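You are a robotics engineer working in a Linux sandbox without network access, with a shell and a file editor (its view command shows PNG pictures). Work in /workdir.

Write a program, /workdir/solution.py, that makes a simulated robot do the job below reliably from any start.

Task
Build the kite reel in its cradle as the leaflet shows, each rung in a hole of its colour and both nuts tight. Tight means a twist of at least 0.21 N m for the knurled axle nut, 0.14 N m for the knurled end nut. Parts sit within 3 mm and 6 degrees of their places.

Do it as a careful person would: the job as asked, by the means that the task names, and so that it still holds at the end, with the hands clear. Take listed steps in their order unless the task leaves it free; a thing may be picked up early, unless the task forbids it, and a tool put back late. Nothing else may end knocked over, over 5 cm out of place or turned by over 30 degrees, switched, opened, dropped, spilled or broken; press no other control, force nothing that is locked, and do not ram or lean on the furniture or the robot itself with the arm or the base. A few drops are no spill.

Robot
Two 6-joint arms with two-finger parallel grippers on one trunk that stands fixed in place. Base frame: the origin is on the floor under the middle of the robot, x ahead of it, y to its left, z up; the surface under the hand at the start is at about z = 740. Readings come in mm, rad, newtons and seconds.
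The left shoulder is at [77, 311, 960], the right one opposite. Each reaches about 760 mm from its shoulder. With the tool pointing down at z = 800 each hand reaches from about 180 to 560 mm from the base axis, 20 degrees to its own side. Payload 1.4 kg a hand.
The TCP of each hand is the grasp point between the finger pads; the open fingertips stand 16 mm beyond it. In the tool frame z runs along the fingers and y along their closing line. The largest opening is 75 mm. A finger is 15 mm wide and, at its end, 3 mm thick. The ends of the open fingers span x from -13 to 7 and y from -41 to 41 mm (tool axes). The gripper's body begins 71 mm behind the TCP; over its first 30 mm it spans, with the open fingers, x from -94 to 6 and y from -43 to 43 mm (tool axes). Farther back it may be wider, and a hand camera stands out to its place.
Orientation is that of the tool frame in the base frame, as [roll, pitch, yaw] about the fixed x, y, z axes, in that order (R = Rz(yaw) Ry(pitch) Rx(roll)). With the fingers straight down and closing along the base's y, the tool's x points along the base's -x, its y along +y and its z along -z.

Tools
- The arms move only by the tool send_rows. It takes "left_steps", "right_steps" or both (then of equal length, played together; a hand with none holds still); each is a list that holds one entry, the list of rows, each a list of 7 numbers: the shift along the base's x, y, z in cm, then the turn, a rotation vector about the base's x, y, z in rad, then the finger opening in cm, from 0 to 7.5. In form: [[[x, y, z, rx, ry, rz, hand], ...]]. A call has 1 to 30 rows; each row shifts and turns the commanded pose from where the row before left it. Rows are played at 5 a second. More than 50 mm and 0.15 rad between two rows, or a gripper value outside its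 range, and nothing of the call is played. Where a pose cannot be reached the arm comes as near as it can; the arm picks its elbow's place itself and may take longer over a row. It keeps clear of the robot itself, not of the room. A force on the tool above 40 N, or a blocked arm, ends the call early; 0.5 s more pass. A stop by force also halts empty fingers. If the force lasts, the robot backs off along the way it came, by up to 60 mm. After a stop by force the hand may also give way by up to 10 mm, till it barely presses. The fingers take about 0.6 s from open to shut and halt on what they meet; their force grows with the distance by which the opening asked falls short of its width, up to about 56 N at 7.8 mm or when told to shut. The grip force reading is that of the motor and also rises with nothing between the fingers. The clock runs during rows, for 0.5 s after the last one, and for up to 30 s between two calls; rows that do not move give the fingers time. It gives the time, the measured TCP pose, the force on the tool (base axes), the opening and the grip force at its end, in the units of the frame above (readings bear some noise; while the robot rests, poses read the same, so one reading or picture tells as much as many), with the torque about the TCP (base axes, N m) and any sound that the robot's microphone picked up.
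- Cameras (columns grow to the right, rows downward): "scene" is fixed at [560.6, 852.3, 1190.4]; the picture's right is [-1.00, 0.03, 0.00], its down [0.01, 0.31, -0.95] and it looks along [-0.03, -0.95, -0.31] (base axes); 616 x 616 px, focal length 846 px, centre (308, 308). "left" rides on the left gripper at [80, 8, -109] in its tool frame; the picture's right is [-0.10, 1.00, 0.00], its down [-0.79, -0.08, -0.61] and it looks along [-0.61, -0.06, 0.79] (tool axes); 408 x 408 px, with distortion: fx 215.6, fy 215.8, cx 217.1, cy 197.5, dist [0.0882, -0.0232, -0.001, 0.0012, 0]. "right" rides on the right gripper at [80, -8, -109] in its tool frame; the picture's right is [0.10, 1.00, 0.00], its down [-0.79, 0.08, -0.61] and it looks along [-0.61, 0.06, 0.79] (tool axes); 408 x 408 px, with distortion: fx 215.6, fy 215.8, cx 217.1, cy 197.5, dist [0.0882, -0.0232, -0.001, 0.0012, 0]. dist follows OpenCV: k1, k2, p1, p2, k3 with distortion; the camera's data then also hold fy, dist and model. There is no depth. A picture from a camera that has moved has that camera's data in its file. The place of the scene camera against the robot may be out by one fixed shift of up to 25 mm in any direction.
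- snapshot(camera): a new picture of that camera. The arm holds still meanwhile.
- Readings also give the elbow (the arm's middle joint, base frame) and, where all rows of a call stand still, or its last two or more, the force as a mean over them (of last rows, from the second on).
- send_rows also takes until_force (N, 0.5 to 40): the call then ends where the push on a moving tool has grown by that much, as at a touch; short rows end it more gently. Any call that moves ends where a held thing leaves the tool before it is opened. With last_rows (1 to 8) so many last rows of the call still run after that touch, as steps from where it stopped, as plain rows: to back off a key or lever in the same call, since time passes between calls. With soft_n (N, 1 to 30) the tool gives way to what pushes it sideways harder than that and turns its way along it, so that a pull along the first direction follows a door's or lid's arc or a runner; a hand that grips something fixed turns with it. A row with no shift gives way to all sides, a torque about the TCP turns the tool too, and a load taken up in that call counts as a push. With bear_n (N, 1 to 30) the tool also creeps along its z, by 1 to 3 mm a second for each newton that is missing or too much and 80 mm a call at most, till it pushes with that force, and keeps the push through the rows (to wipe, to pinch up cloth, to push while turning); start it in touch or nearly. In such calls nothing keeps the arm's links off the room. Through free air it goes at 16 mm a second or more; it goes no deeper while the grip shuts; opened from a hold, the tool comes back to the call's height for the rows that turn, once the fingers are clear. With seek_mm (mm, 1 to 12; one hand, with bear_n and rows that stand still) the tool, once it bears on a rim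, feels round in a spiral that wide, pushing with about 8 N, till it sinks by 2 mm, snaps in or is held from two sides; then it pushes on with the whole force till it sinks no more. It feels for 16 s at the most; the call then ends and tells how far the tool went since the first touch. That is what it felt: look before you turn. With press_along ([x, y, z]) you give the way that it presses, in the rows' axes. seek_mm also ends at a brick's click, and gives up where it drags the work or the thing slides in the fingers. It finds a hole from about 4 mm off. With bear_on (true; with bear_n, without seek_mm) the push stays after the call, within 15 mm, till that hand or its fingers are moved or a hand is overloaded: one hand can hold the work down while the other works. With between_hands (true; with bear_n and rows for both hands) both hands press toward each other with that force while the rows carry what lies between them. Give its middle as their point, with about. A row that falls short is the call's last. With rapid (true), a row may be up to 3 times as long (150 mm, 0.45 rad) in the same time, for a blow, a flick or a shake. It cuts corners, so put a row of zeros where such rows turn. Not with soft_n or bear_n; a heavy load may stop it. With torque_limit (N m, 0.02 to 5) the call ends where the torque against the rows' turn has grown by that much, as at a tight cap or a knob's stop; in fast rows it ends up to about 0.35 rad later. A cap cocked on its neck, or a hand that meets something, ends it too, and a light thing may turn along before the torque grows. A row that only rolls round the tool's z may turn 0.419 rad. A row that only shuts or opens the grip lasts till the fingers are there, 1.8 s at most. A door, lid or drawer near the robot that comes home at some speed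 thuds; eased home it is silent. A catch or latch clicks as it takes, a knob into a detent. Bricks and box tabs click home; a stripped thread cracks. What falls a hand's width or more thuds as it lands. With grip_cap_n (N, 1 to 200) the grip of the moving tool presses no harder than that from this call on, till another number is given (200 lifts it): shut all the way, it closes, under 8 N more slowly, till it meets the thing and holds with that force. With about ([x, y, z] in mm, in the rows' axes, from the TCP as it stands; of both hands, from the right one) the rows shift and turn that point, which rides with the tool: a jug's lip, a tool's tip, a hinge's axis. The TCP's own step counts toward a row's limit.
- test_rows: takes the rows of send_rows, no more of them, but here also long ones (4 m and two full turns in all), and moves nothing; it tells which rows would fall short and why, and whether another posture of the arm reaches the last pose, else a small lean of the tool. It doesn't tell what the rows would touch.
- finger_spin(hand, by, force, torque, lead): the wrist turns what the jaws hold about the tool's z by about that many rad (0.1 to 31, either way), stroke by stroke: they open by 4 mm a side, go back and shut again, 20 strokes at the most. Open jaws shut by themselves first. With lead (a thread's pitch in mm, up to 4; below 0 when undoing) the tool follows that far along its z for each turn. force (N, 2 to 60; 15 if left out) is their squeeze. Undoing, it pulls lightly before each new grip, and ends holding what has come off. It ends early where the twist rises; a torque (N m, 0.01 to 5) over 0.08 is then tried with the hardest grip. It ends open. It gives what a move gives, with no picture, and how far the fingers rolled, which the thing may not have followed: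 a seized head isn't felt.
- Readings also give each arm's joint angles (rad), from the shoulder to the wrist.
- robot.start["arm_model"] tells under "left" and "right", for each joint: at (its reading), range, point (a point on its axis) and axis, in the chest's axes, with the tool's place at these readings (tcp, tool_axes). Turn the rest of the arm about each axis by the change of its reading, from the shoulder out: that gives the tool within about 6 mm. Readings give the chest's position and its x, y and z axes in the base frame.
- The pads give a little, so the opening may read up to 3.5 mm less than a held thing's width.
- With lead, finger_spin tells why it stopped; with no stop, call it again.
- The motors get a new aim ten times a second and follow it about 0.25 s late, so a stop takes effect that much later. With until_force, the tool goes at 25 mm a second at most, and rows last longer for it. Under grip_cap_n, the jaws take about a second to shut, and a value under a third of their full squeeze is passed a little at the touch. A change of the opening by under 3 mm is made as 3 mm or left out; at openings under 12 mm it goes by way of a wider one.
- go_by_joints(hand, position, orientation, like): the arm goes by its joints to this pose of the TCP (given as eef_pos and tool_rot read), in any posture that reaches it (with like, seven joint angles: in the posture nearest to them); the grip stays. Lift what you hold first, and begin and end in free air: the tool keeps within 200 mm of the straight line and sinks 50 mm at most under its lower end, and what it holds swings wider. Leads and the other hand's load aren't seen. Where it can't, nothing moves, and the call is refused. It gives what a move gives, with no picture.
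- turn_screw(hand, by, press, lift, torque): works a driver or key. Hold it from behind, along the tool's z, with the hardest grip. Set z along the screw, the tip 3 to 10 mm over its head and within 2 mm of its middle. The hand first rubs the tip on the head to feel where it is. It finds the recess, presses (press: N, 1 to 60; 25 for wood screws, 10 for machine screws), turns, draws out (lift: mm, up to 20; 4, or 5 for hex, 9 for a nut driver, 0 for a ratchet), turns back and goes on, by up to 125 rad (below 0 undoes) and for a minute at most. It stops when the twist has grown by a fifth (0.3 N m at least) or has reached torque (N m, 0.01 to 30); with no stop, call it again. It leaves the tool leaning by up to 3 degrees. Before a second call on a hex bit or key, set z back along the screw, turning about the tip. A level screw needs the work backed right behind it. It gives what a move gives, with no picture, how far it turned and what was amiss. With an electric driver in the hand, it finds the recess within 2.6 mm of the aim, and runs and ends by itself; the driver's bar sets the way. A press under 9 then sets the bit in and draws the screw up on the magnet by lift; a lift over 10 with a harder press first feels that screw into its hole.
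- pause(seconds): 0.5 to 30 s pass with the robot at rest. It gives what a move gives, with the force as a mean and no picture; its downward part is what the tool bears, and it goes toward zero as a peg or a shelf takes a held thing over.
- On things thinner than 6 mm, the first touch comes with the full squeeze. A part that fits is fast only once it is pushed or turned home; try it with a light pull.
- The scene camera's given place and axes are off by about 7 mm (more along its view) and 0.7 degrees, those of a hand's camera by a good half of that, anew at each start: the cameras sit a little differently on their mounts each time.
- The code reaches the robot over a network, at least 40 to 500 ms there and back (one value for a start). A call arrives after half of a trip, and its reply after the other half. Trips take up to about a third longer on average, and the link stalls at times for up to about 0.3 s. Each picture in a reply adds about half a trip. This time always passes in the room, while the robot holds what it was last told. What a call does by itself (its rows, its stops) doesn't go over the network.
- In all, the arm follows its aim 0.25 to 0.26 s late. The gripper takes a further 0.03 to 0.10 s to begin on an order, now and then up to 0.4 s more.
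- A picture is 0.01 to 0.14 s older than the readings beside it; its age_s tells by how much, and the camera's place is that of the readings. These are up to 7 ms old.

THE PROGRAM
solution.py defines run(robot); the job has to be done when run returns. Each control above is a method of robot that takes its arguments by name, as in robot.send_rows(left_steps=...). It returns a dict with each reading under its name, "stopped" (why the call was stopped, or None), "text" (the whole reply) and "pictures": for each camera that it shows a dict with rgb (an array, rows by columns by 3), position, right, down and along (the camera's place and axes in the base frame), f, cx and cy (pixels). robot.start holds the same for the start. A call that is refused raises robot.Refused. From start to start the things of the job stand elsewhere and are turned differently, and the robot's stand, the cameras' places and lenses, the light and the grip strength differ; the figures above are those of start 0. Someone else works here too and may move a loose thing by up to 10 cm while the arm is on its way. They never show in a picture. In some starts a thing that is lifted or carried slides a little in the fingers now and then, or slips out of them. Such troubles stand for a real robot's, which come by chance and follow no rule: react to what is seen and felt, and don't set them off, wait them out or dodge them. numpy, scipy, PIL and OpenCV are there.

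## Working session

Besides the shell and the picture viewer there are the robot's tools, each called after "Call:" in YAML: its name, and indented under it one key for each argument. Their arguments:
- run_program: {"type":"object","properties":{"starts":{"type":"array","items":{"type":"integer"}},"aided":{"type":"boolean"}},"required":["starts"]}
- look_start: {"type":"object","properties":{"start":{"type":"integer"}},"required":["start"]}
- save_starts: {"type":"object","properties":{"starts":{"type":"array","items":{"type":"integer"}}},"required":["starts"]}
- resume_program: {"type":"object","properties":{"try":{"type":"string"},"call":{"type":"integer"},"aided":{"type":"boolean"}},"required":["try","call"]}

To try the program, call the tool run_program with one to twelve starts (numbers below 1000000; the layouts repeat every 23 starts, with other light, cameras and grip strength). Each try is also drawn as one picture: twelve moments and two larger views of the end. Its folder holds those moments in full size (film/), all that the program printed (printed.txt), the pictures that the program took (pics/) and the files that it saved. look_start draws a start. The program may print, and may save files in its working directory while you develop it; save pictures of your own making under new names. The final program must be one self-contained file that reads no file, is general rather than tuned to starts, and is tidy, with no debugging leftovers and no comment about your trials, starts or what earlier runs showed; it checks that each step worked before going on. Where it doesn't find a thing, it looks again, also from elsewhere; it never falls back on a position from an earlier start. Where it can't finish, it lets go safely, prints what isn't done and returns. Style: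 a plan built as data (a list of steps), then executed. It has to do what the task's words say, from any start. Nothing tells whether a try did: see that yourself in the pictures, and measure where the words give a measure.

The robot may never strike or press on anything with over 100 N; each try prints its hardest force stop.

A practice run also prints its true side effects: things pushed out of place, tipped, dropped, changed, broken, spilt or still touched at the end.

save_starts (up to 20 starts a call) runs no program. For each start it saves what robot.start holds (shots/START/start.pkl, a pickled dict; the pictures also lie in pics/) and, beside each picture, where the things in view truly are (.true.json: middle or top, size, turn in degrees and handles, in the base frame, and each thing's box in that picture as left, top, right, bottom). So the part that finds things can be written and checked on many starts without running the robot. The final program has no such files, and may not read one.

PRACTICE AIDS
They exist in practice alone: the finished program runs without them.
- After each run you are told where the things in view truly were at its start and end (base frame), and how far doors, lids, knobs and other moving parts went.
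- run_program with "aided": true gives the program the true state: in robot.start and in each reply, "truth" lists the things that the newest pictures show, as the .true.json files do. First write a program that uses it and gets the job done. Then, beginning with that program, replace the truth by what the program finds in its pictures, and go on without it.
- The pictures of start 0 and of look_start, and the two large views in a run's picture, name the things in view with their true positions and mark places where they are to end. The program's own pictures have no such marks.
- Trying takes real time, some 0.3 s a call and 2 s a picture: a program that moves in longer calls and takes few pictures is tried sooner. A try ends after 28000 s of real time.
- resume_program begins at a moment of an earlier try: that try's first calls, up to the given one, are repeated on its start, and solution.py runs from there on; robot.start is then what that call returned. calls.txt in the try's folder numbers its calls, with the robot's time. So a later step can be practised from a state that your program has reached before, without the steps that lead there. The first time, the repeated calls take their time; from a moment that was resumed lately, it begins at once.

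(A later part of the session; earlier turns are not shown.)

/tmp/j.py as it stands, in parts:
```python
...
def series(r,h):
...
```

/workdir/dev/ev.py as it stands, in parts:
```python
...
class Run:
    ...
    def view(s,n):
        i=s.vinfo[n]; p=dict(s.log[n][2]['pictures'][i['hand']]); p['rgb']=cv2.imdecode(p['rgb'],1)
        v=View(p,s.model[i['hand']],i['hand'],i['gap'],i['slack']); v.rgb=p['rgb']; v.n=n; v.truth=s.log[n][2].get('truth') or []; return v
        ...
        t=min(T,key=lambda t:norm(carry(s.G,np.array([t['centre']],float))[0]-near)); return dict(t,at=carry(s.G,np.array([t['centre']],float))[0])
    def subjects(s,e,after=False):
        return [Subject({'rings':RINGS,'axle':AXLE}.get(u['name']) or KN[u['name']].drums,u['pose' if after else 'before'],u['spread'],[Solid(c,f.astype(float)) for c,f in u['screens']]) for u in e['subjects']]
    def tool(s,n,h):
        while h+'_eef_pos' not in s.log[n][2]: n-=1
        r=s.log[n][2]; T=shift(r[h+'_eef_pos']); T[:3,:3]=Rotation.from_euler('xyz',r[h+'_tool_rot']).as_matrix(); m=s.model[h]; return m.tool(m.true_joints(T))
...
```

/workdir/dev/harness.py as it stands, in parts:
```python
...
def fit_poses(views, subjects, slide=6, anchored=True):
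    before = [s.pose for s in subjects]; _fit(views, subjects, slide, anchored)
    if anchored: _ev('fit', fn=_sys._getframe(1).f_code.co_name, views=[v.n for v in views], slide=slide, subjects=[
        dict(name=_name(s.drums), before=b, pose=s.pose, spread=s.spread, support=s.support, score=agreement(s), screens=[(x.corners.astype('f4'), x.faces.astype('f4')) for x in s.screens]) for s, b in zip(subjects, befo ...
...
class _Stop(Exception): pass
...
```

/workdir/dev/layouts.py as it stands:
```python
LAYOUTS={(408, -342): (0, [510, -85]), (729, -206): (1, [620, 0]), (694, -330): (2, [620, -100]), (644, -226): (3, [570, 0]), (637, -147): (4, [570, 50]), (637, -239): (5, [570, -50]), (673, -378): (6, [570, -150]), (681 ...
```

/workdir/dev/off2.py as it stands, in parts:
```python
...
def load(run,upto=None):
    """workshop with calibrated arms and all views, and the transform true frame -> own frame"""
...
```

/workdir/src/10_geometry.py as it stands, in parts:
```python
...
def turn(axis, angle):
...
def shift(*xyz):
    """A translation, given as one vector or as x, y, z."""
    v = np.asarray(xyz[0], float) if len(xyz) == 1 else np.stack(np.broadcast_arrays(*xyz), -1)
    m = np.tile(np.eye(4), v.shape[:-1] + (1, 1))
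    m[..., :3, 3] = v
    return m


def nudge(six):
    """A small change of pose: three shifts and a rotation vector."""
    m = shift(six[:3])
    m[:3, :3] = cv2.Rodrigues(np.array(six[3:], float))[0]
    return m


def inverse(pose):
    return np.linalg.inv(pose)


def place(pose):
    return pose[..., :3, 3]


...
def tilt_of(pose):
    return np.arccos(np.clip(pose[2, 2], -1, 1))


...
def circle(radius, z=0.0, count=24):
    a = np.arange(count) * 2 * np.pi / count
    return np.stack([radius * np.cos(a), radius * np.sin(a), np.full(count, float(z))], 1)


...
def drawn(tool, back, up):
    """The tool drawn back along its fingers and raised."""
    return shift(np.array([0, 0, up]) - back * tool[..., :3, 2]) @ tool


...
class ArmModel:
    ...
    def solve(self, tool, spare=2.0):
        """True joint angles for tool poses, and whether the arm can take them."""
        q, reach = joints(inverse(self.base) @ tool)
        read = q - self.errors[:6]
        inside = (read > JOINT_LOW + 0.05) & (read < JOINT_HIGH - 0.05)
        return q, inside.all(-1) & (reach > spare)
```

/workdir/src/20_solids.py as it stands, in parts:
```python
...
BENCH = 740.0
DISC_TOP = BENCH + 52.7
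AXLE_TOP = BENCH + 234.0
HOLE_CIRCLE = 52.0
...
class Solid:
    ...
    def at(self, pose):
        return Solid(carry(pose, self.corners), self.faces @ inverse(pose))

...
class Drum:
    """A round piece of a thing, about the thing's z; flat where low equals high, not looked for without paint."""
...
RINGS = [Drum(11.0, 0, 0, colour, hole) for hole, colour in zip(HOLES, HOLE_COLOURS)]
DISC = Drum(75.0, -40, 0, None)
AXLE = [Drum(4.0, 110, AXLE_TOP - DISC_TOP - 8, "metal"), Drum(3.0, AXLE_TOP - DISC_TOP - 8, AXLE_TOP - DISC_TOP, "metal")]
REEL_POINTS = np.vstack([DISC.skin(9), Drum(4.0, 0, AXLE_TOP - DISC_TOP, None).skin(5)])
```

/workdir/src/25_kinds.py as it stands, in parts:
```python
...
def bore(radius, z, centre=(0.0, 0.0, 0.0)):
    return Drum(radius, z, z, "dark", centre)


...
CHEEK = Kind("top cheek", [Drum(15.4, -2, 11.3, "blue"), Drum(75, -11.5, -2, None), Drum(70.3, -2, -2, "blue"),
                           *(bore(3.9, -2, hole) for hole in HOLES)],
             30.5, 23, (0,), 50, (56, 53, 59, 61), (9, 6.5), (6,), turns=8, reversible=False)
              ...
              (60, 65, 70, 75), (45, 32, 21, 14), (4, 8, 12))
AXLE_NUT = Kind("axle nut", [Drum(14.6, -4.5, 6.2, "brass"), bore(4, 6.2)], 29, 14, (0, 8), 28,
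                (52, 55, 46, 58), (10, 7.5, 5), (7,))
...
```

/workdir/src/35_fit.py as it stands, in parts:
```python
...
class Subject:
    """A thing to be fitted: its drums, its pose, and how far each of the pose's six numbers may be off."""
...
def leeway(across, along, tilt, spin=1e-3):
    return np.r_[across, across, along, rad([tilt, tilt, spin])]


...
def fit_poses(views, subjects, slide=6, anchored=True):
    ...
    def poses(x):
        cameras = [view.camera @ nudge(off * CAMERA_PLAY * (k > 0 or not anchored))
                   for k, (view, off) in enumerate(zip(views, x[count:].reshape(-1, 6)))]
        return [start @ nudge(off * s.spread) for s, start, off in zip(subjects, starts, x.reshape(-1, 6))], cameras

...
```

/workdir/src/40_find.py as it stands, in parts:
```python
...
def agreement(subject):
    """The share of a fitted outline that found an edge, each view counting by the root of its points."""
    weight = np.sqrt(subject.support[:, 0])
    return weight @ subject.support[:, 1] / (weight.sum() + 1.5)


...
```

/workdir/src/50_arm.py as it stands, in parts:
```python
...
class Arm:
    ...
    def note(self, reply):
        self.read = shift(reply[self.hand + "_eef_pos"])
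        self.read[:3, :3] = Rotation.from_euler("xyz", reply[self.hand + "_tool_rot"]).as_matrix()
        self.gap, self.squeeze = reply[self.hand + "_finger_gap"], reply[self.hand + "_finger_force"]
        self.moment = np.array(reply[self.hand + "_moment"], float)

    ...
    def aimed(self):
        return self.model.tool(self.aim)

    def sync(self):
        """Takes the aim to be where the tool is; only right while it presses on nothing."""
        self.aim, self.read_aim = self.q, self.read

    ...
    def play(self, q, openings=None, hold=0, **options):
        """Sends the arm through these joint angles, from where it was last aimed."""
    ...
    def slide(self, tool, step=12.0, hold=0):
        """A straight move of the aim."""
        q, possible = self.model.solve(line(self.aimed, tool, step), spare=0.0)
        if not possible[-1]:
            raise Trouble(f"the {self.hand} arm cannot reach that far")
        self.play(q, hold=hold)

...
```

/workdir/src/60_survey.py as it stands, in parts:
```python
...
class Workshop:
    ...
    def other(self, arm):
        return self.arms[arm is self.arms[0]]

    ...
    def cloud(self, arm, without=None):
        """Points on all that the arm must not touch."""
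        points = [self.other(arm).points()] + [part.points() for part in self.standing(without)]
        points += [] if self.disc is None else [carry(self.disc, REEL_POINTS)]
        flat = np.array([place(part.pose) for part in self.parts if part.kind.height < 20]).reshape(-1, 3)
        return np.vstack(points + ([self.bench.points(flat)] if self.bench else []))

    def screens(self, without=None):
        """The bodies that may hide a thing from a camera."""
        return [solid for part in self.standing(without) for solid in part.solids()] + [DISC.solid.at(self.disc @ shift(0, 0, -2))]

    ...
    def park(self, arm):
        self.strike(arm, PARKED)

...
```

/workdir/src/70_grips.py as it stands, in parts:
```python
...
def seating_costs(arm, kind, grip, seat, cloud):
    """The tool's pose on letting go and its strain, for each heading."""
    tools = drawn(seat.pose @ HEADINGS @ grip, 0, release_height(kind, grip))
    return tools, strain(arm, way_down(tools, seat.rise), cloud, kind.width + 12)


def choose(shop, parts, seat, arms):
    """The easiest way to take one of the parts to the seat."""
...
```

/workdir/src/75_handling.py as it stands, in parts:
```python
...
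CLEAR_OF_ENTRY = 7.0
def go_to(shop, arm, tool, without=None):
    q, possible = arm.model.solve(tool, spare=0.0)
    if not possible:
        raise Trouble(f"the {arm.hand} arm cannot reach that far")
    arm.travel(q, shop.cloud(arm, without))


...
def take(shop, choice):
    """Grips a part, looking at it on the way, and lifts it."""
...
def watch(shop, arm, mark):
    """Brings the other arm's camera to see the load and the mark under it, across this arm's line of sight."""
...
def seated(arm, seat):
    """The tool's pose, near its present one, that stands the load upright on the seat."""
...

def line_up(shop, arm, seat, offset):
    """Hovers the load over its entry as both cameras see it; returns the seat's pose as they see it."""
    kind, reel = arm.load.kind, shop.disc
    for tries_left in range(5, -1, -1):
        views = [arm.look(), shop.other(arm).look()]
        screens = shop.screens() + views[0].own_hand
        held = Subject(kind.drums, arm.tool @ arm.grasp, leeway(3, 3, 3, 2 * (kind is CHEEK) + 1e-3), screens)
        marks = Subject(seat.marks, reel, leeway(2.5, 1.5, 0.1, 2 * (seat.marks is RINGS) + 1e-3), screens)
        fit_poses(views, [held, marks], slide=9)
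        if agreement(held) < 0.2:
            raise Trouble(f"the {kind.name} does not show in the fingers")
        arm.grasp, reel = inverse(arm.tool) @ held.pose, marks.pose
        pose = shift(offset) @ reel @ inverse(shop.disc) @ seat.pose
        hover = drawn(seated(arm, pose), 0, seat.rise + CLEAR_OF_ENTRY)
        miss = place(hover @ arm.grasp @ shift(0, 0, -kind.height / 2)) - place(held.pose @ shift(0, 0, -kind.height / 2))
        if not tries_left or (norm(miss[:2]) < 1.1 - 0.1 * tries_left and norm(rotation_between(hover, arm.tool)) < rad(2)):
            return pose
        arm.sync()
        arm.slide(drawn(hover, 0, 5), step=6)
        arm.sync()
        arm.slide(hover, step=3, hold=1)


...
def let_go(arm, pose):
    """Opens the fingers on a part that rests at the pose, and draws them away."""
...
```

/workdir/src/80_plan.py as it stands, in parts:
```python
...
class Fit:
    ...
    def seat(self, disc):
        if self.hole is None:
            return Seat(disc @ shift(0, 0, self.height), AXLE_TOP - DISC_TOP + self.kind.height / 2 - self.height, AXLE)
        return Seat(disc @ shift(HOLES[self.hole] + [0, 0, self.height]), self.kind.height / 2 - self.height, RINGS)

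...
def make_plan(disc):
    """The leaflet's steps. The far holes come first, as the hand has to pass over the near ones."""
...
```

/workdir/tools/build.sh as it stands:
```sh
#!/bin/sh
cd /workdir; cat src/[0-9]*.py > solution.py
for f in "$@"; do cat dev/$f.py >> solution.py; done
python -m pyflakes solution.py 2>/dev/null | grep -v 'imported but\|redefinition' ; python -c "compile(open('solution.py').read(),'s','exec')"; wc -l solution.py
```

```bash
cd /workdir; cat > /tmp/j2.py <<'EOF'
import sys; A=sys.argv; sys.argv=A[:1]
exec(open('/tmp/j.py').read())
r=Run(A[1]); h=A[2]; S=series(r,h); a,b=int(A[3]),int(A[4])
np.set_printoptions(precision=2,formatter={'float':lambda x:'%6.2f'%x})
for s in S:
    if a<=s['n']<=b:
        rep=r.log[s['n']][2]; print(s['n'],len(s['rows']),'z %.1f'%r.tool(s['n'],h)[2,3],'lag',place(s['M'])-place(s['C']),'F',np.array(rep[h+'_force']),'M',np.array(rep[h+'_moment']),'t %.1f'%rep['clock'])
EOF
python /tmp/j2.py 021_start31 left 199 206;  python /tmp/j2.py 021_start31 left 232 239; python /tmp/j2.py 021_start31 right 618 665
```

```text
199 1 z 852.3 lag [ -0.22   0.46  -0.51] F [  0.60  -0.10   0.50] M [  0.01   0.06   0.01] t 296.3
200 1 z 849.0 lag [ -0.16   0.21  -0.82] F [  1.20  -0.30   1.20] M [  0.02   0.03   0.03] t 297.2
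201 1 z 846.3 lag [ -0.14  -0.08  -0.52] F [ -1.00  -0.20   1.20] M [  0.04  -0.03  -0.04] t 298.0
202 1 z 842.4 lag [ -0.18   0.49  -1.42] F [ -1.50  -1.00   0.00] M [  0.04   0.04  -0.01] t 298.7
203 1 z 841.1 lag [  0.03  -0.36   0.28] F [ -1.00  -0.80   1.30] M [ -0.02   0.03  -0.02] t 299.5
204 1 z 840.9 lag [  0.70  -1.22   2.99] F [  0.00   1.00   4.20] M [  0.09   0.09   0.02] t 300.3
205 1 z 841.7 lag [  0.39  -1.11  -1.55] F [ -0.20   0.00  -1.20] M [ -0.06  -0.04   0.01] t 301.0
206 2 z 856.2 lag [  0.22   0.09  -2.70] F [ -0.10   0.20  -2.20] M [ -0.03  -0.02  -0.01] t 302.0
232 1 z 851.4 lag [ -0.03   1.17  -0.78] F [ -0.70   0.60   0.80] M [  0.03  -0.02   0.01] t 318.2
233 1 z 848.7 lag [ -0.66   1.01  -0.48] F [ -1.00   0.60   0.00] M [  0.02   0.04   0.01] t 319.0
234 1 z 846.2 lag [ -0.44   1.40   0.01] F [  1.20   0.30   0.40] M [  0.01   0.03   0.07] t 319.8
235 1 z 842.2 lag [ -0.77   0.46  -1.00] F [ -1.80   1.00   0.00] M [  0.03   0.03   0.00] t 320.6
236 1 z 841.1 lag [ -0.13   0.07   0.90] F [ -0.60   1.50   2.90] M [  0.08   0.12   0.04] t 321.3
237 1 z 840.9 lag [  0.64  -0.60   3.71] F [ -2.30   0.70   2.60] M [  0.05   0.07  -0.03] t 322.1
238 1 z 841.7 lag [  0.53  -1.10   0.58] F [ -2.40   1.70   0.90] M [  0.01   0.00  -0.03] t 322.9
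239 2 z 854.3 lag [ -0.64  -0.23  -2.53] F [  0.00  -0.20  -0.70] M [ -0.01  -0.03   0.01] t 323.8
618 2 z 1017.5 lag [ -0.70  -2.66  -2.40] F [ -2.30  -2.40  -2.20] M [  0.03  -0.05   0.01] t 752.0
619 3 z 1009.9 lag [ -1.55  -3.40  -4.46] F [  0.30  -0.10  -1.30] M [  0.02  -0.03   0.01] t 753.1
622 2 z 1018.9 lag [ -1.04  -2.77  -2.45] F [  2.30   1.20   0.00] M [  0.02  -0.03   0.03] t 754.5
623 4 z 1011.3 lag [ -1.35  -3.04  -3.15] F [ -1.60  -0.40  -0.70] M [  0.00  -0.04   0.00] t 755.9
626 1 z 1007.2 lag [ -1.02  -3.06  -4.24] F [  1.50   0.40  -0.70] M [ -0.04   0.00   0.02] t 757.1
627 1 z 1004.1 lag [ -0.57  -3.09  -4.33] F [  0.20   0.70  -0.40] M [ -0.03   0.05   0.02] t 757.8
628 1 z 999.1 lag [ -1.36  -3.15  -6.33] F [  1.10   1.50  -0.60] M [  0.00   0.01  -0.01] t 758.6
629 1 z 996.5 lag [ -1.07  -3.82  -5.93] F [  1.60   1.90   0.30] M [  0.00   0.02  -0.02] t 759.4
630 1 z 994.8 lag [ -1.94  -3.26  -4.63] F [  2.40   1.70  -0.10] M [ -0.02   0.05   0.06] t 760.1
631 1 z 992.5 lag [ -1.96  -3.63  -3.94] F [  0.70   1.30  -1.10] M [ -0.03   0.01  -0.03] t 760.9
632 1 z 989.8 lag [ -1.75  -3.37  -3.64] F [  1.00   0.50  -0.10] M [ -0.04   0.04   0.01] t 761.7
633 3 z 976.7 lag [ -1.32  -3.70  -2.74] F [  0.90  -0.50  -0.20] M [  0.02   0.04   0.01] t 762.9
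634 3 z 963.4 lag [ -1.52  -3.25  -2.04] F [  0.80  -0.10  -0.10] M [ -0.01   0.02   0.02] t 764.0
635 3 z 948.2 lag [ -1.53  -2.99  -3.23] F [  0.40   0.80   0.60] M [  0.00   0.04  -0.01] t 765.2
636 3 z 934.3 lag [ -0.77  -3.26  -3.13] F [ -0.20  -0.40   0.20] M [ -0.02   0.03  -0.03] t 766.4
637 3 z 920.4 lag [ -0.49  -3.15  -3.02] F [  0.10   0.00  -0.20] M [  0.00   0.03  -0.04] t 767.7
638 3 z 910.5 lag [  0.80  -2.25   1.19] F [ -1.70  -1.60   7.40] M [ -0.11   0.10  -0.03] t 768.9
639 3 z 895.4 lag [  0.56  -2.23   0.11] F [ -2.20  -0.80   3.60] M [ -0.05  -0.04  -0.01] t 770.0
640 3 z 886.5 lag [  2.32  -2.52   4.95] F [ -3.40  -2.80   3.50] M [  0.00  -0.02  -0.07] t 771.2
641 1 z 887.3 lag [  1.14  -3.01  -2.22] F [ -1.60  -1.00  -0.60] M [  0.08  -0.07  -0.04] t 772.0
642 1 z 888.5 lag [ -0.14  -4.30  -6.12] F [ -0.30   0.40  -4.50] M [  0.11  -0.14  -0.01] t 772.7
643 2 z 885.4 lag [ -0.61  -4.12  -2.41] F [  1.30   0.60  -0.80] M [ -0.03   0.06  -0.01] t 773.7
644 1 z 881.7 lag [ -0.98  -3.75  -2.43] F [ -1.70  -1.20  -0.20] M [ -0.01   0.02  -0.01] t 774.5
645 1 z 878.1 lag [ -0.77  -4.02  -3.03] F [  0.30  -0.70   0.40] M [ -0.02  -0.01  -0.03] t 775.3
646 1 z 876.7 lag [ -0.59  -3.66  -1.43] F [ -1.90  -1.70   1.20] M [ -0.02   0.01   0.00] t 776.0
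647 1 z 874.8 lag [ -0.56  -3.64  -0.33] F [ -3.70  -2.30   2.70] M [  0.03   0.00  -0.04] t 776.8
648 1 z 876.2 lag [ -0.75  -3.03  -4.69] F [ -0.80  -0.30  -1.10] M [  0.06  -0.08  -0.01] t 777.6
649 1 z 877.7 lag [ -0.83  -4.12  -8.19] F [  0.60   1.40  -2.50] M [  0.06  -0.09  -0.03] t 778.3
650 4 z 876.6 lag [ -2.24  -4.31  -6.31] F [  0.60   0.50  -1.50] M [  0.00   0.04   0.03] t 779.7
651 1 z 875.0 lag [ -1.64  -3.62  -4.82] F [ -4.60  -4.20   0.30] M [  0.06  -0.07   0.04] t 780.5
652 1 z 874.6 lag [ -1.90  -2.83  -2.22] F [ -2.20  -1.30   2.30] M [  0.05   0.02   0.04] t 781.2
653 1 z 876.7 lag [ -2.19  -2.72  -6.16] F [ -0.90  -1.00  -2.00] M [  0.01  -0.04   0.04] t 782.0
654 1 z 878.3 lag [ -3.07  -3.11  -9.56] F [  1.20   0.00  -4.30] M [  0.07  -0.08   0.02] t 782.8
655 5 z 876.7 lag [ -2.38  -4.35  -8.12] F [  1.70   1.20  -1.50] M [ -0.02   0.04  -0.02] t 784.4
656 1 z 875.9 lag [ -2.55  -4.28  -5.92] F [ -0.90  -0.40  -0.90] M [  0.06   0.03   0.03] t 785.1
657 1 z 875.2 lag [ -2.51  -3.58  -3.62] F [ -1.70  -1.20   1.00] M [ -0.01  -0.02  -0.02] t 785.9
658 1 z 877.2 lag [ -2.30  -3.57  -7.49] F [ -0.70  -1.30  -1.70] M [ -0.02   0.00  -0.07] t 786.7
659 1 z 883.1 lag [ -2.38  -3.56  -6.59] F [ -0.70   0.20  -2.10] M [ -0.01  -0.04   0.00] t 787.4
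660 7 z 881.3 lag [ -1.79  -4.22  -5.26] F [ -3.70  -2.70  -0.50] M [  0.02  -0.01   0.02] t 789.4
661 1 z 880.6 lag [ -1.71  -4.16  -3.06] F [ -3.60  -1.50   1.70] M [ -0.06  -0.03   0.04] t 790.2
662 1 z 879.5 lag [ -1.43  -3.90  -1.16] F [ -4.60  -2.20   5.80] M [  0.02   0.12   0.02] t 791.0
663 1 z 881.4 lag [ -1.32  -3.99  -4.67] F [ -1.00  -0.30   1.40] M [ -0.04   0.06  -0.03] t 791.7
664 1 z 882.7 lag [ -1.10  -4.08  -8.37] F [ -0.30  -0.30  -2.20] M [ -0.01  -0.01   0.01] t 792.5
665 10 z 882.3 lag [ -0.52  -4.18  -5.70] F [ -2.20  -1.50  -1.00] M [  0.02  -0.02  -0.03] t 795.1
```

```bash
cd /workdir; cat > /tmp/a.py <<'EOF'
__name__='x'; exec(open('/workdir/dev/ev.py').read())
R=[Run('021_start31'),Run('021_start35')]
E=[(r,e) for r in R for e in r.ev if e['what']=='fit' and e['fn']=='line_up' and e['subjects'][1]['name']=='axle']
E=E[::3]; print(len(E))
V=[[r.view(n) for n in e['views']] for r,e in E]
for rs,rt,top,thr in [(2.5,3,181,169),(2.7,3,181,169),(2.85,3,181,169),(3.0,3,181,169),(2.7,2.7,181,169),(2.7,2.85,181,169),(2.7,3,180,169),(2.7,3,182,169)]:
    A=[Drum(rs,86,thr,'metal'),Drum(rt,thr,top,'metal')]; out=[]
    for (r,e),views in zip(E,V):
        S=r.subjects(e); S[1].drums=A; S[1].pose=r.disc; S[1].screens=S[1].screens
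        fit_poses(views,S,slide=9)
        out.append([*S[1].support[:,1],*place(inverse(r.disc)@S[1].pose)[2:],norm(place(inverse(r.disc)@S[1].pose)[:2])])
    out=np.array(out); print(rs,rt,top,'agree',out[:,:2].mean(0).round(3).tolist(),'dz %.2f+-%.2f  off %.2f+-%.2f'%(out[:,2].mean(),out[:,2].std(),out[:,3].mean(),out[:,3].std()))
EOF
python /tmp/a.py
```

```text
17
2.5 3 181 agree [0.748, 0.568] dz -0.05+-1.89  off 2.05+-1.12
2.7 3 181 agree [0.838, 0.609] dz -0.04+-1.96  off 1.92+-0.89
2.85 3 181 agree [0.858, 0.641] dz -0.13+-1.84  off 1.95+-0.73
3.0 3 181 agree [0.842, 0.642] dz -0.30+-1.77  off 2.12+-0.78
2.7 2.7 181 agree [0.845, 0.604] dz 0.02+-1.85  off 1.86+-0.93
2.7 2.85 181 agree [0.845, 0.608] dz -0.01+-1.86  off 1.91+-0.89
2.7 3 180 agree [0.847, 0.615] dz 0.28+-2.10  off 1.78+-0.97
2.7 3 182 agree [0.823, 0.604] dz -0.48+-1.80  off 1.77+-0.97
```

```bash
cd /workdir; python - <<'EOF'
import re
def sub(f,a,b,n=1):
    s=open(f).read(); assert s.count(a)>=1,(f,a); open(f,'w').write(s.replace(a,b) if n==0 else s.replace(a,b,n))
sub('src/20_solids.py','''AXLE = [Drum(4.0, 110, AXLE_TOP - DISC_TOP - 8, "metal"), Drum(3.0, AXLE_TOP - DISC_TOP - 8, AXLE_TOP - DISC_TOP, "metal")]''',
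'''AXLE = [Drum(2.87, AXLE_SHOULDER - DISC_TOP, AXLE_TOP - DISC_TOP, "metal")]''')
sub('src/20_solids.py','AXLE_TOP = BENCH + 234.0','AXLE_SHOULDER = BENCH + 138.0\nAXLE_TOP = BENCH + 233.7')
sub('src/25_kinds.py','[Drum(14.6, -4.5, 6.2, "brass"), bore(4, 6.2)]','[Drum(14.6, -4.5, 6.2, "brass"), Drum(8.5, -7, -4.5, None), bore(4, 6.2)]')
sub('src/35_fit.py','return np.r_[across, across, along, rad([tilt, tilt, spin])]','return np.diag([across, across, along, *rad([tilt, tilt, spin])])')
sub('src/35_fit.py','nudge(off * s.spread)','nudge(s.spread @ off)')
sub('src/60_survey.py','DISC.solid.at(self.disc @ shift(0, 0, -2))','DISC.solid.at(self.disc @ shift(0, 0, -7))')
sub('src/75_handling.py','''leeway(3, 3, 3, 2 * (kind is CHEEK) + 1e-3), screens)''','''play_in_hand(arm), screens)''')
sub('src/75_handling.py','''def line_up(''','''def play_in_hand(arm):
    """A gripped part may slide along the pads and swing about their closing line, but hardly across them."""
    pads = turn(Z, np.arctan2(-arm.grasp[1, 0], arm.grasp[1, 1]))[:3, :3]
    return np.kron(np.eye(2), pads) @ np.diag([2.5, 0.7, 2.0, *rad([1.2, 3, 2 * (arm.load.kind is CHEEK) + 1e-3])])


def line_up(''')
EOF
cat > dev/x1.py <<'EOF'
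step=make_plan(shop.disc)[2]; seat=step.seat(shop.disc); kind=step.kind; kind.squeeze=45
parts=[p for p in shop.parts if p.kind is kind and not p.fitted]
choice=choose(shop,parts,seat,shop.arms); arm=choice.arm
take(shop,choice)
tools,cost=seating_costs(arm,kind,inverse(arm.grasp),seat,shop.cloud(arm))
hover=drawn(tools[cost.argmin()],0,seat.rise+CLEAR_OF_ENTRY)
go_to(shop,arm,drawn(hover,0,10)); arm.slide(hover,step=4,hold=1)
watch(shop,arm,place(seat.pose)+[0,0,seat.rise-kind.height/2])
def look():
    views=[arm.look(),shop.other(arm).look()]; screens=shop.screens()+views[0].own_hand
    held=Subject(kind.drums,arm.tool@arm.grasp,play_in_hand(arm),screens); marks=Subject(RINGS,shop.disc,leeway(2.5,1.0,0.1,2),screens)
    fit_poses(views,[held,marks],slide=9); old=arm.grasp; arm.grasp=inverse(arm.tool)@held.pose
    return marks.pose@inverse(shop.disc)@seat.pose, np.degrees(tilt_of(inverse(old)@arm.grasp)), agreement(marks)
def left(goal): return arm.tool[2,3]-goal[2,3]
def circles(goal,press,radii):
    out=[]; height=left(goal); centre=goal; radii=list(radii)
    while left(goal)>0.8:
        if left(goal)-height<2.5:
            height=max(min(height,left(goal))-4.0,-2.0); arm.slide(drawn(centre,0,height),step=4); out.append('%.1f'%left(goal))
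        elif radii:
            r=radii.pop(0); height=left(goal)-press
            ring=circle(r,height,7); ring=np.vstack([ring,ring[:1],[0,0,height]])
            arm.play(arm.model.solve(shift(ring)@centre)[0]); out.append('o%.1f:%.1f'%(r,left(goal)))
        else: break
    return out
for t in range(30):
    pose,dt,ag=look()
    goal=shift(circle(1.5,0,10)[(t//3*3)%10])@seated(arm,pose)
    arm.sync(); arm.slide(drawn(goal,0,seat.rise+10),step=6); arm.sync(); arm.slide(drawn(goal,0,seat.rise+3),step=4,hold=1); arm.sync()
    m=t%3; t0=robot.log[robot.n][2]['clock']
    try:
        if m==0: out=circles(goal,4.0,(1.5,2.3,3.1,3.9))
        elif m==1:
            out=[]
            for h in (4,-2,-8):
                arm.slide(drawn(goal,0,h),step=3); out.append('%.1f'%left(goal))
                if left(goal)<1: break
        else:
            arm.slide(drawn(goal,0,seat.rise),step=3)
            rep=robot.send_rows(**{arm.hand+'_steps':[[[0,0,0,0,0,0,0]]*3]},bear_n=5,seek_mm=4,press_along=[0,0,-1]); arm.note(rep); out=['%.1f'%left(goal),rep['stopped'],[l for l in rep['text'].split('\n') if 'eek' in l or 'touch' in l][:1]]
            arm.sync()
    except Trouble as e: out=[repr(e)]
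    print(t,'prev tilt %.1f ag %.2f |'%(dt,ag),'CPS'[m],' '.join(map(str,out))[:230],'%.1fs'%(robot.log[robot.n][2]['clock']-t0))
    arm.slide(drawn(arm.aimed,0,goal[2,3]+seat.rise+CLEAR_OF_ENTRY+2-arm.aimed[2,3]),step=6,hold=1)
raise _Stop()
EOF
echo '{"once":1,"resume":"021_start31","from":2,"exec":"/workdir/dev/x1.py"}' > dev/cfg.json; tools/build.sh harness; python -c "import solution"
```

```text
1802 solution.py
```

Call:
resume_program:
  try: "021_start31"
  call: 180

```text
start 31: the program ran to its end; ended at 641 s after 261 calls; force stops 0; side effects: cr rung5 is still touched; picture: runs/022_start31/film.png
truly, at the start (base frame, mm): red rung middle [456.0, 358.0, 782.0], turned -98.0 degrees; green rung middle [449.0, 316.0, 782.0], turned -98.0 degrees; red rung middle [437.0, 233.0, 782.0], turned -98.0 degrees; green rung middle [491.0, 267.0, 782.0], turned -98.0 degrees; red rung middle [497.0, 309.0, 782.0], turned -98.0 degrees; green rung middle [443.0, 274.0, 782.0], turned -98.0 degrees; red rung middle [484.0, 226.0, 782.0], turned -98.0 degrees; green rung middle [503.0, 350.0, 782.0], turned -98.0 degrees; top cheek middle [666.0, -171.0, 752.0], turned -100.0 degrees; hub tube middle [748.0, 316.0, 765.0], turned 99.0 degrees; steel washer middle [404.0, -106.0, 757.0], turned -85.0 degrees; finger guard middle [648.0, 209.0, 757.0], turned -93.0 degrees; rubber sleeve middle [731.0, 130.0, 775.0], turned 91.0 degrees; nylon washer middle [413.0, -205.0, 757.0], turned -85.0 degrees; knurled axle nut middle [410.0, 78.0, 747.0], turned 56.0 degrees; knurled end nut middle [502.0, -112.0, 749.0], turned 132.0 degrees
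truly, at the end (base frame, mm): red rung middle [455.0, 357.0, 782.0], turned -99.0 degrees; green rung middle [449.0, 316.0, 782.0], turned -99.0 degrees; red rung middle [622.0, 50.0, 817.0], turned -72.0 degrees; green rung middle [490.0, 267.0, 782.0], turned -99.0 degrees; red rung middle [497.0, 309.0, 782.0], turned -99.0 degrees; green rung middle [606.0, 87.0, 832.0], turned -167.0 degrees; red rung middle [484.0, 226.0, 782.0], turned -99.0 degrees; green rung middle [503.0, 350.0, 782.0], turned -99.0 degrees; top cheek middle [666.0, -171.0, 752.0], turned -100.0 degrees; hub tube middle [570.0, 50.0, 817.0], turned 98.0 degrees; steel washer middle [404.0, -106.0, 757.0], turned -85.0 degrees; finger guard middle [648.0, 209.0, 757.0], turned -93.0 degrees; rubber sleeve middle [731.0, 130.0, 775.0], turned 91.0 degrees; nylon washer middle [413.0, -205.0, 757.0], turned -85.0 degrees; knurled axle nut middle [410.0, 78.0, 747.0], turned 56.0 degrees; knurled end nut middle [502.0, -112.0, 749.0], turned 132.0 degrees
h: [-0.1, -1.4, -6.4]'] 4.5s
3 prev tilt 4.8 ag 0.61 | C 13.2 6.8 4.8 0.1 3.6s
4 prev tilt 1.2 ag 0.54 | P 5.5 -0.3 2.3s
5 prev tilt 0.2 ag 0.48 | S -4.7 None ['the left tool went since the first touch: [-0.3, 0.8, -1.1]'] 19.1s
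6 prev tilt 3.1 ag 0.69 | C 9.4 5.5 3.5 o1.5:3.2 o2.3:-1.0 7.2s
7 prev tilt 3.9 ag 0.54 | P 4.4 3.5 3.1 3.1s
8 prev tilt 2.2 ag 0.61 | S -4.9 None ['the left tool went since the first touch: [-4.1, 2.1, -0.9]'] 18.9s
9 prev tilt 4.9 ag 0.71 | C 10.8 6.5 4.1 3.8 o1.5:4.4 o2.3:4.6 o3.1:4.4 o3.9:5.1 13.0s
10 prev tilt 3.9 ag 0.63 | P 5.5 4.0 3.3 3.3s
11 prev tilt 2.3 ag 0.69 | S -0.6 stopped in row 3 (left hand): it sank and bears again, or is held from two sides; the commanded pose is now the measured one ['the left tool went since the first touch: [-0.7, -1.4, -7.1]'] 6.2s
12 prev tilt 2.8 ag 0.69 | C 9.9 5.1 0.8 -0.9 3.7s
13 prev tilt 1.4 ag 0.61 | P 6.2 3.8 2.7 3.3s
14 prev tilt 1.3 ag 0.60 | S -0.2 stopped in row 3 (left hand): it sank and bears again, or is held from two sides; the commanded pose is now the measured one ['the left tool went since the first touch: [0.0, -0.4, -5.5]'] 5.0s
15 prev tilt 2.8 ag 0.55 | C 9.7 5.5 2.1 -0.9 3.7s
16 prev tilt 0.4 ag 0.52 | P 5.3 3.6 -2.1 3.5s
17 prev tilt 0.2 ag 0.54 | S -4.3 None ['the left tool went since the first touch: [-0.2, 1.2, -0.9]'] 19.1s
18 prev tilt 2.3 ag 0.73 | C 10.3 6.6 5.9 o1.5:6.4 o2.3:6.7 o3.1:6.6 o3.9:6.9 12.0s
19 prev tilt 1.0 ag 0.53 | P 6.3 5.3 4.3 3.3s
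20 prev tilt 2.6 ag 0.51 | S -3.9 None ['the left tool went since the first touch: [-0.4, 1.4, -1.0]'] 19.0s
21 prev tilt 1.2 ag 0.73 | C 9.9 5.8 3.0 2.2 o1.5:-2.2 5.9s
22 prev tilt 1.2 ag 0.50 | P 5.5 3.6 2.0 3.1s
23 prev tilt 3.6 ag 0.51 | S -0.2 stopped in row 3 (left hand): it sank and bears again, or is held from two sides; the commanded pose is now the measured one ['the left tool went since the first touch: [-1.5, 0.1, -6.1]'] 5.5s
24 prev tilt 1.5 ag 0.39 | C 7.6 4.2 0.3 2.7s
25 prev tilt 0.2 ag 0.39 | P 6.0 0.3 2.6s
26 prev tilt 0.6 ag 0.41 | S -4.4 None ['the left tool went since the first touch: [-1.2, 1.6, -0.6]'] 19.6s
27 prev tilt 4.3 ag 0.69 | C 10.4 7.2 4.9 o1.5:4.9 o2.3:5.2 o3.1:5.5 o3.9:5.1 12.1s
28 prev tilt 2.2 ag 0.52 | P 4.9 3.8 -1.5 3.5s
29 prev tilt 0.3 ag 0.55 | S -0.9 stopped in row 3 (left hand): it sank and bears again, or is held from two sides; the commanded pose is now the measured one ['the left tool went since the first touch: [0.7, 0.4, -6.7]'] 4.8s
calls 441 cpu 12 last step None
```

```bash
cd /workdir; cat > dev/x1.py <<'EOF'
def left(goal): return arm.tool[2,3]-goal[2,3]
def look():
    views=[arm.look(),shop.other(arm).look()]; screens=shop.screens()+views[0].own_hand
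    held=Subject(kind.drums,arm.tool@arm.grasp,play_in_hand(arm),screens); marks=Subject(AXLE,shop.disc,leeway(3,0.5,0.1),screens)
    fit_poses(views,[held,marks],slide=9); old=arm.grasp; arm.grasp=inverse(arm.tool)@held.pose
    return marks.pose@inverse(shop.disc)@seat.pose, np.degrees(tilt_of(inverse(old)@arm.grasp)), agreement(held),agreement(marks)
def circles(goal,press,radii):
    out=[]; height=left(goal); centre=goal; radii=list(radii)
    while left(goal)>-7:
        if left(goal)-height<2.8:
            height=min(height,left(goal))-4.0; arm.slide(drawn(centre,0,height),step=4); out.append('%.1f'%left(goal))
        elif radii:
            r=radii.pop(0); height=left(goal)-press
            ring=circle(r,height,7); ring=np.vstack([ring,ring[:1],[0,0,height]])
            arm.play(arm.model.solve(shift(ring)@centre)[0]); out.append('o%.1f:%.1f'%(r,left(goal)))
        else: break
    return out
for k,N in ((15,14),(13,10)):
  step=make_plan(shop.disc)[k]; seat=step.seat(shop.disc); kind=step.kind
  parts=[p for p in shop.parts if p.kind is kind and not p.fitted]
  choice=choose(shop,parts,seat,shop.arms); arm=choice.arm; shop.park(shop.other(arm))
  take(shop,choice)
  tools,cost=seating_costs(arm,kind,inverse(arm.grasp),seat,shop.cloud(arm))
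  hover=drawn(tools[cost.argmin()],0,seat.rise+CLEAR_OF_ENTRY)
  go_to(shop,arm,drawn(hover,0,10)); arm.slide(hover,step=4,hold=1)
  watch(shop,arm,place(seat.pose)+[0,0,seat.rise-kind.height/2])
  for t in range(N):
    pose,dt,ah,ag=look()
    m=t%2
    goal=drawn(shift(circle(1.8*(t>=4),0,10)[(t//2*3)%10])@seated(arm,pose),0,seat.rise)
    arm.sync(); arm.slide(drawn(goal,0,9),step=6); arm.sync(); arm.slide(drawn(goal,0,3),step=4,hold=1); arm.sync()
    t0=robot.log[robot.n][2]['clock']; e=place(arm.tool)-place(goal)
    try:
        out=circles(goal,4.0,(1.5,2.5,3.5) if m==0 else ())
        if m==1 and left(goal)>-7:
            arm.slide(drawn(arm.aimed,0,left(goal)-(arm.aimed[2,3]-goal[2,3])+1),step=3)
            rep=robot.send_rows(**{arm.hand+'_steps':[[[0,0,0,0,0,0,0]]*3]},bear_n=3,seek_mm=4,press_along=[0,0,-1]); arm.note(rep); out+=['S%.1f'%left(goal),(rep['stopped'] or '')[30:90],[l[40:] for l in rep['text'].split('\n') if 'since the first' in l][:1]]
            arm.sync()
    except Trouble as e_: out=[repr(e_)]
    print(t,'dt%.1f %.2f/%.2f'%(dt,ah,ag),'off(%.1f,%.1f)'%tuple(place(pose)[:2]-place(seat.pose)[:2]),'e(%.1f,%.1f)|'%tuple(e[:2]),' '.join(map(str,out))[:200],'%.0fs'%(robot.log[robot.n][2]['clock']-t0))
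    if t<N-1: arm.slide(drawn(arm.aimed,0,goal[2,3]+CLEAR_OF_ENTRY+2-arm.aimed[2,3]),step=8,hold=1)
  let_go(arm,arm.tool@arm.grasp); shop.park(shop.other(arm)); shop.park(arm)
raise _Stop()
EOF

```

```text
(no output)
```

Call:
resume_program:
  try: "021_start31"
  call: 180

```text
start 31: the program ran to its end; ended at 645 s after 240 calls; force stops 0; side effects: none; picture: runs/023_start31/film.png
truly, at the start (base frame, mm): red rung middle [456.0, 358.0, 782.0], turned -98.0 degrees; green rung middle [449.0, 316.0, 782.0], turned -98.0 degrees; red rung middle [437.0, 233.0, 782.0], turned -98.0 degrees; green rung middle [491.0, 267.0, 782.0], turned -98.0 degrees; red rung middle [497.0, 309.0, 782.0], turned -98.0 degrees; green rung middle [443.0, 274.0, 782.0], turned -98.0 degrees; red rung middle [484.0, 226.0, 782.0], turned -98.0 degrees; green rung middle [503.0, 350.0, 782.0], turned -98.0 degrees; top cheek middle [666.0, -171.0, 752.0], turned -100.0 degrees; hub tube middle [748.0, 316.0, 765.0], turned 99.0 degrees; steel washer middle [404.0, -106.0, 757.0], turned -85.0 degrees; finger guard middle [648.0, 209.0, 757.0], turned -93.0 degrees; rubber sleeve middle [731.0, 130.0, 775.0], turned 91.0 degrees; nylon washer middle [413.0, -205.0, 757.0], turned -85.0 degrees; knurled axle nut middle [410.0, 78.0, 747.0], turned 56.0 degrees; knurled end nut middle [502.0, -112.0, 749.0], turned 132.0 degrees
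truly, at the end (base frame, mm): red rung middle [455.0, 357.0, 782.0], turned -99.0 degrees; green rung middle [449.0, 316.0, 782.0], turned -99.0 degrees; red rung middle [621.0, 50.0, 817.0], turned -70.0 degrees; green rung middle [490.0, 267.0, 782.0], turned -99.0 degrees; red rung middle [497.0, 309.0, 782.0], turned -99.0 degrees; green rung middle [443.0, 274.0, 782.0], turned -99.0 degrees; red rung middle [484.0, 226.0, 782.0], turned -99.0 degrees; green rung middle [503.0, 350.0, 782.0], turned -99.0 degrees; top cheek middle [666.0, -171.0, 752.0], turned -100.0 degrees; hub tube middle [569.0, 50.0, 817.0], turned 100.0 degrees; steel washer middle [404.0, -106.0, 757.0], turned -85.0 degrees; finger guard middle [569.0, 50.0, 888.0], turned -151.0 degrees; rubber sleeve middle [731.0, 130.0, 775.0], turned 91.0 degrees; nylon washer middle [569.0, 50.0, 884.0], turned -44.0 degrees; knurled axle nut middle [410.0, 78.0, 747.0], turned 56.0 degrees; knurled end nut middle [502.0, -112.0, 749.0], turned 132.0 degrees
0 dt1.4 0.54/0.77 off(0.8,-0.7) e(-0.5,-0.8)| -0.9 -0.8 o1.5:-1.0 o2.5:-4.7 -8.2 8s
1 dt0.3 0.76/0.78 off(0.7,-0.3) e(0.2,-0.2)| -0.7 -4.7 -10.1 3s
2 dt0.3 0.56/0.75 off(1.1,0.2) e(-0.4,-0.4)| 0.7 o1.5:0.3 o2.5:0.5 o3.5:0.4 8s
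3 dt0.2 0.61/0.78 off(1.5,0.4) e(-0.7,-0.4)| 0.4 -1.5 S-74.0  ['h: [-3.6, -3.1, -72.8]'] 17s
4 dt3.1 0.75/0.74 off(0.7,0.3) e(-0.7,-0.4)| -2.4 -7.1 2s
5 dt0.4 0.65/0.76 off(1.9,-0.4) e(-0.9,-0.6)| -0.7 -4.0 S-80.4  [] 16s
6 dt0.2 0.75/0.78 off(0.8,-0.2) e(-0.3,-0.5)| -1.8 -6.5 -11.2 3s
7 dt0.5 0.71/0.77 off(1.1,-1.8) e(0.2,0.2)| 0.2 0.4 S-4.4  it sank and bears again, or is held from two sides; the com ['h: [5.3, 3.5, -4.6]'] 10s
8 dt0.3 0.22/0.79 off(0.4,0.6) e(-0.8,0.2)| 0.4 -1.5 o1.5:-1.6 o2.5:-1.5 o3.5:-1.9 9s
9 dt1.5 0.37/0.74 off(0.7,-0.2) e(0.9,0.3)| 3.8 3.2 S-67.8  ['h: [-3.7, 2.7, -71.5]'] 20s
10 dt0.9 0.40/0.66 off(-4.2,-5.2) e(2.9,1.4)| 8.5 o1.5:8.4 o2.5:8.7 o3.5:8.5 8s
11 dt1.7 0.39/0.57 off(2.6,0.3) e(1.8,1.4)| 5.0 S5.1  ['h: [-2.5, -2.6, 0.5]'] 19s
12 dt1.0 0.28/0.65 off(-2.2,-3.4) e(1.4,0.9)| 5.2 o1.5:4.7 o2.5:4.8 o3.5:4.8 8s
13 dt0.9 0.50/0.65 off(-2.1,-7.1) e(-0.1,1.7)| 5.9 S5.6  ['h: [-1.2, -2.0, -1.0]'] 19s
0 dt0.6 0.44/0.72 off(1.5,0.6) e(-0.4,0.9)| 0.8 -4.1 -6.8 -11.0 3s
1 dt0.1 0.43/0.70 off(0.6,0.6) e(0.0,-0.3)| 0.2 -4.4 -8.0 3s
2 dt0.1 0.44/0.70 off(0.4,-0.3) e(-1.0,0.4)| -0.4 -3.9 -6.2 -10.2 3s
3 dt1.1 0.43/0.71 off(1.1,-0.4) e(0.0,0.0)| 0.4 -3.6 -8.0 3s
4 dt0.6 0.49/0.67 off(2.1,-0.8) e(-1.0,0.2)| 0.9 -1.3 o1.5:-5.6 -8.9 5s
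5 dt2.2 0.46/0.67 off(1.2,-1.0) e(-1.0,0.2)| 0.3 -0.9 S-74.1  [': [-6.9, 11.0, -73.2]'] 21s
6 dt3.1 0.52/0.70 off(1.5,0.0) e(1.1,0.1)| -0.3 -0.4 o1.5:-0.4 o2.5:-0.3 o3.5:-7.7 9s
7 dt0.1 0.50/0.67 off(1.5,-0.6) e(-0.9,0.5)| 1.3 -0.1 S-76.8  [': [-2.6, 2.6, -77.2]'] 15s
8 dt0.3 0.48/0.71 off(0.1,-1.6) e(-1.1,-0.2)| 0.0 -3.6 -6.7 -10.9 4s
9 dt0.1 0.49/0.71 off(0.9,-0.4) e(-0.3,0.6)| 2.1 -1.4 -5.6 -9.6 3s
calls 420 cpu 8 last step None
```

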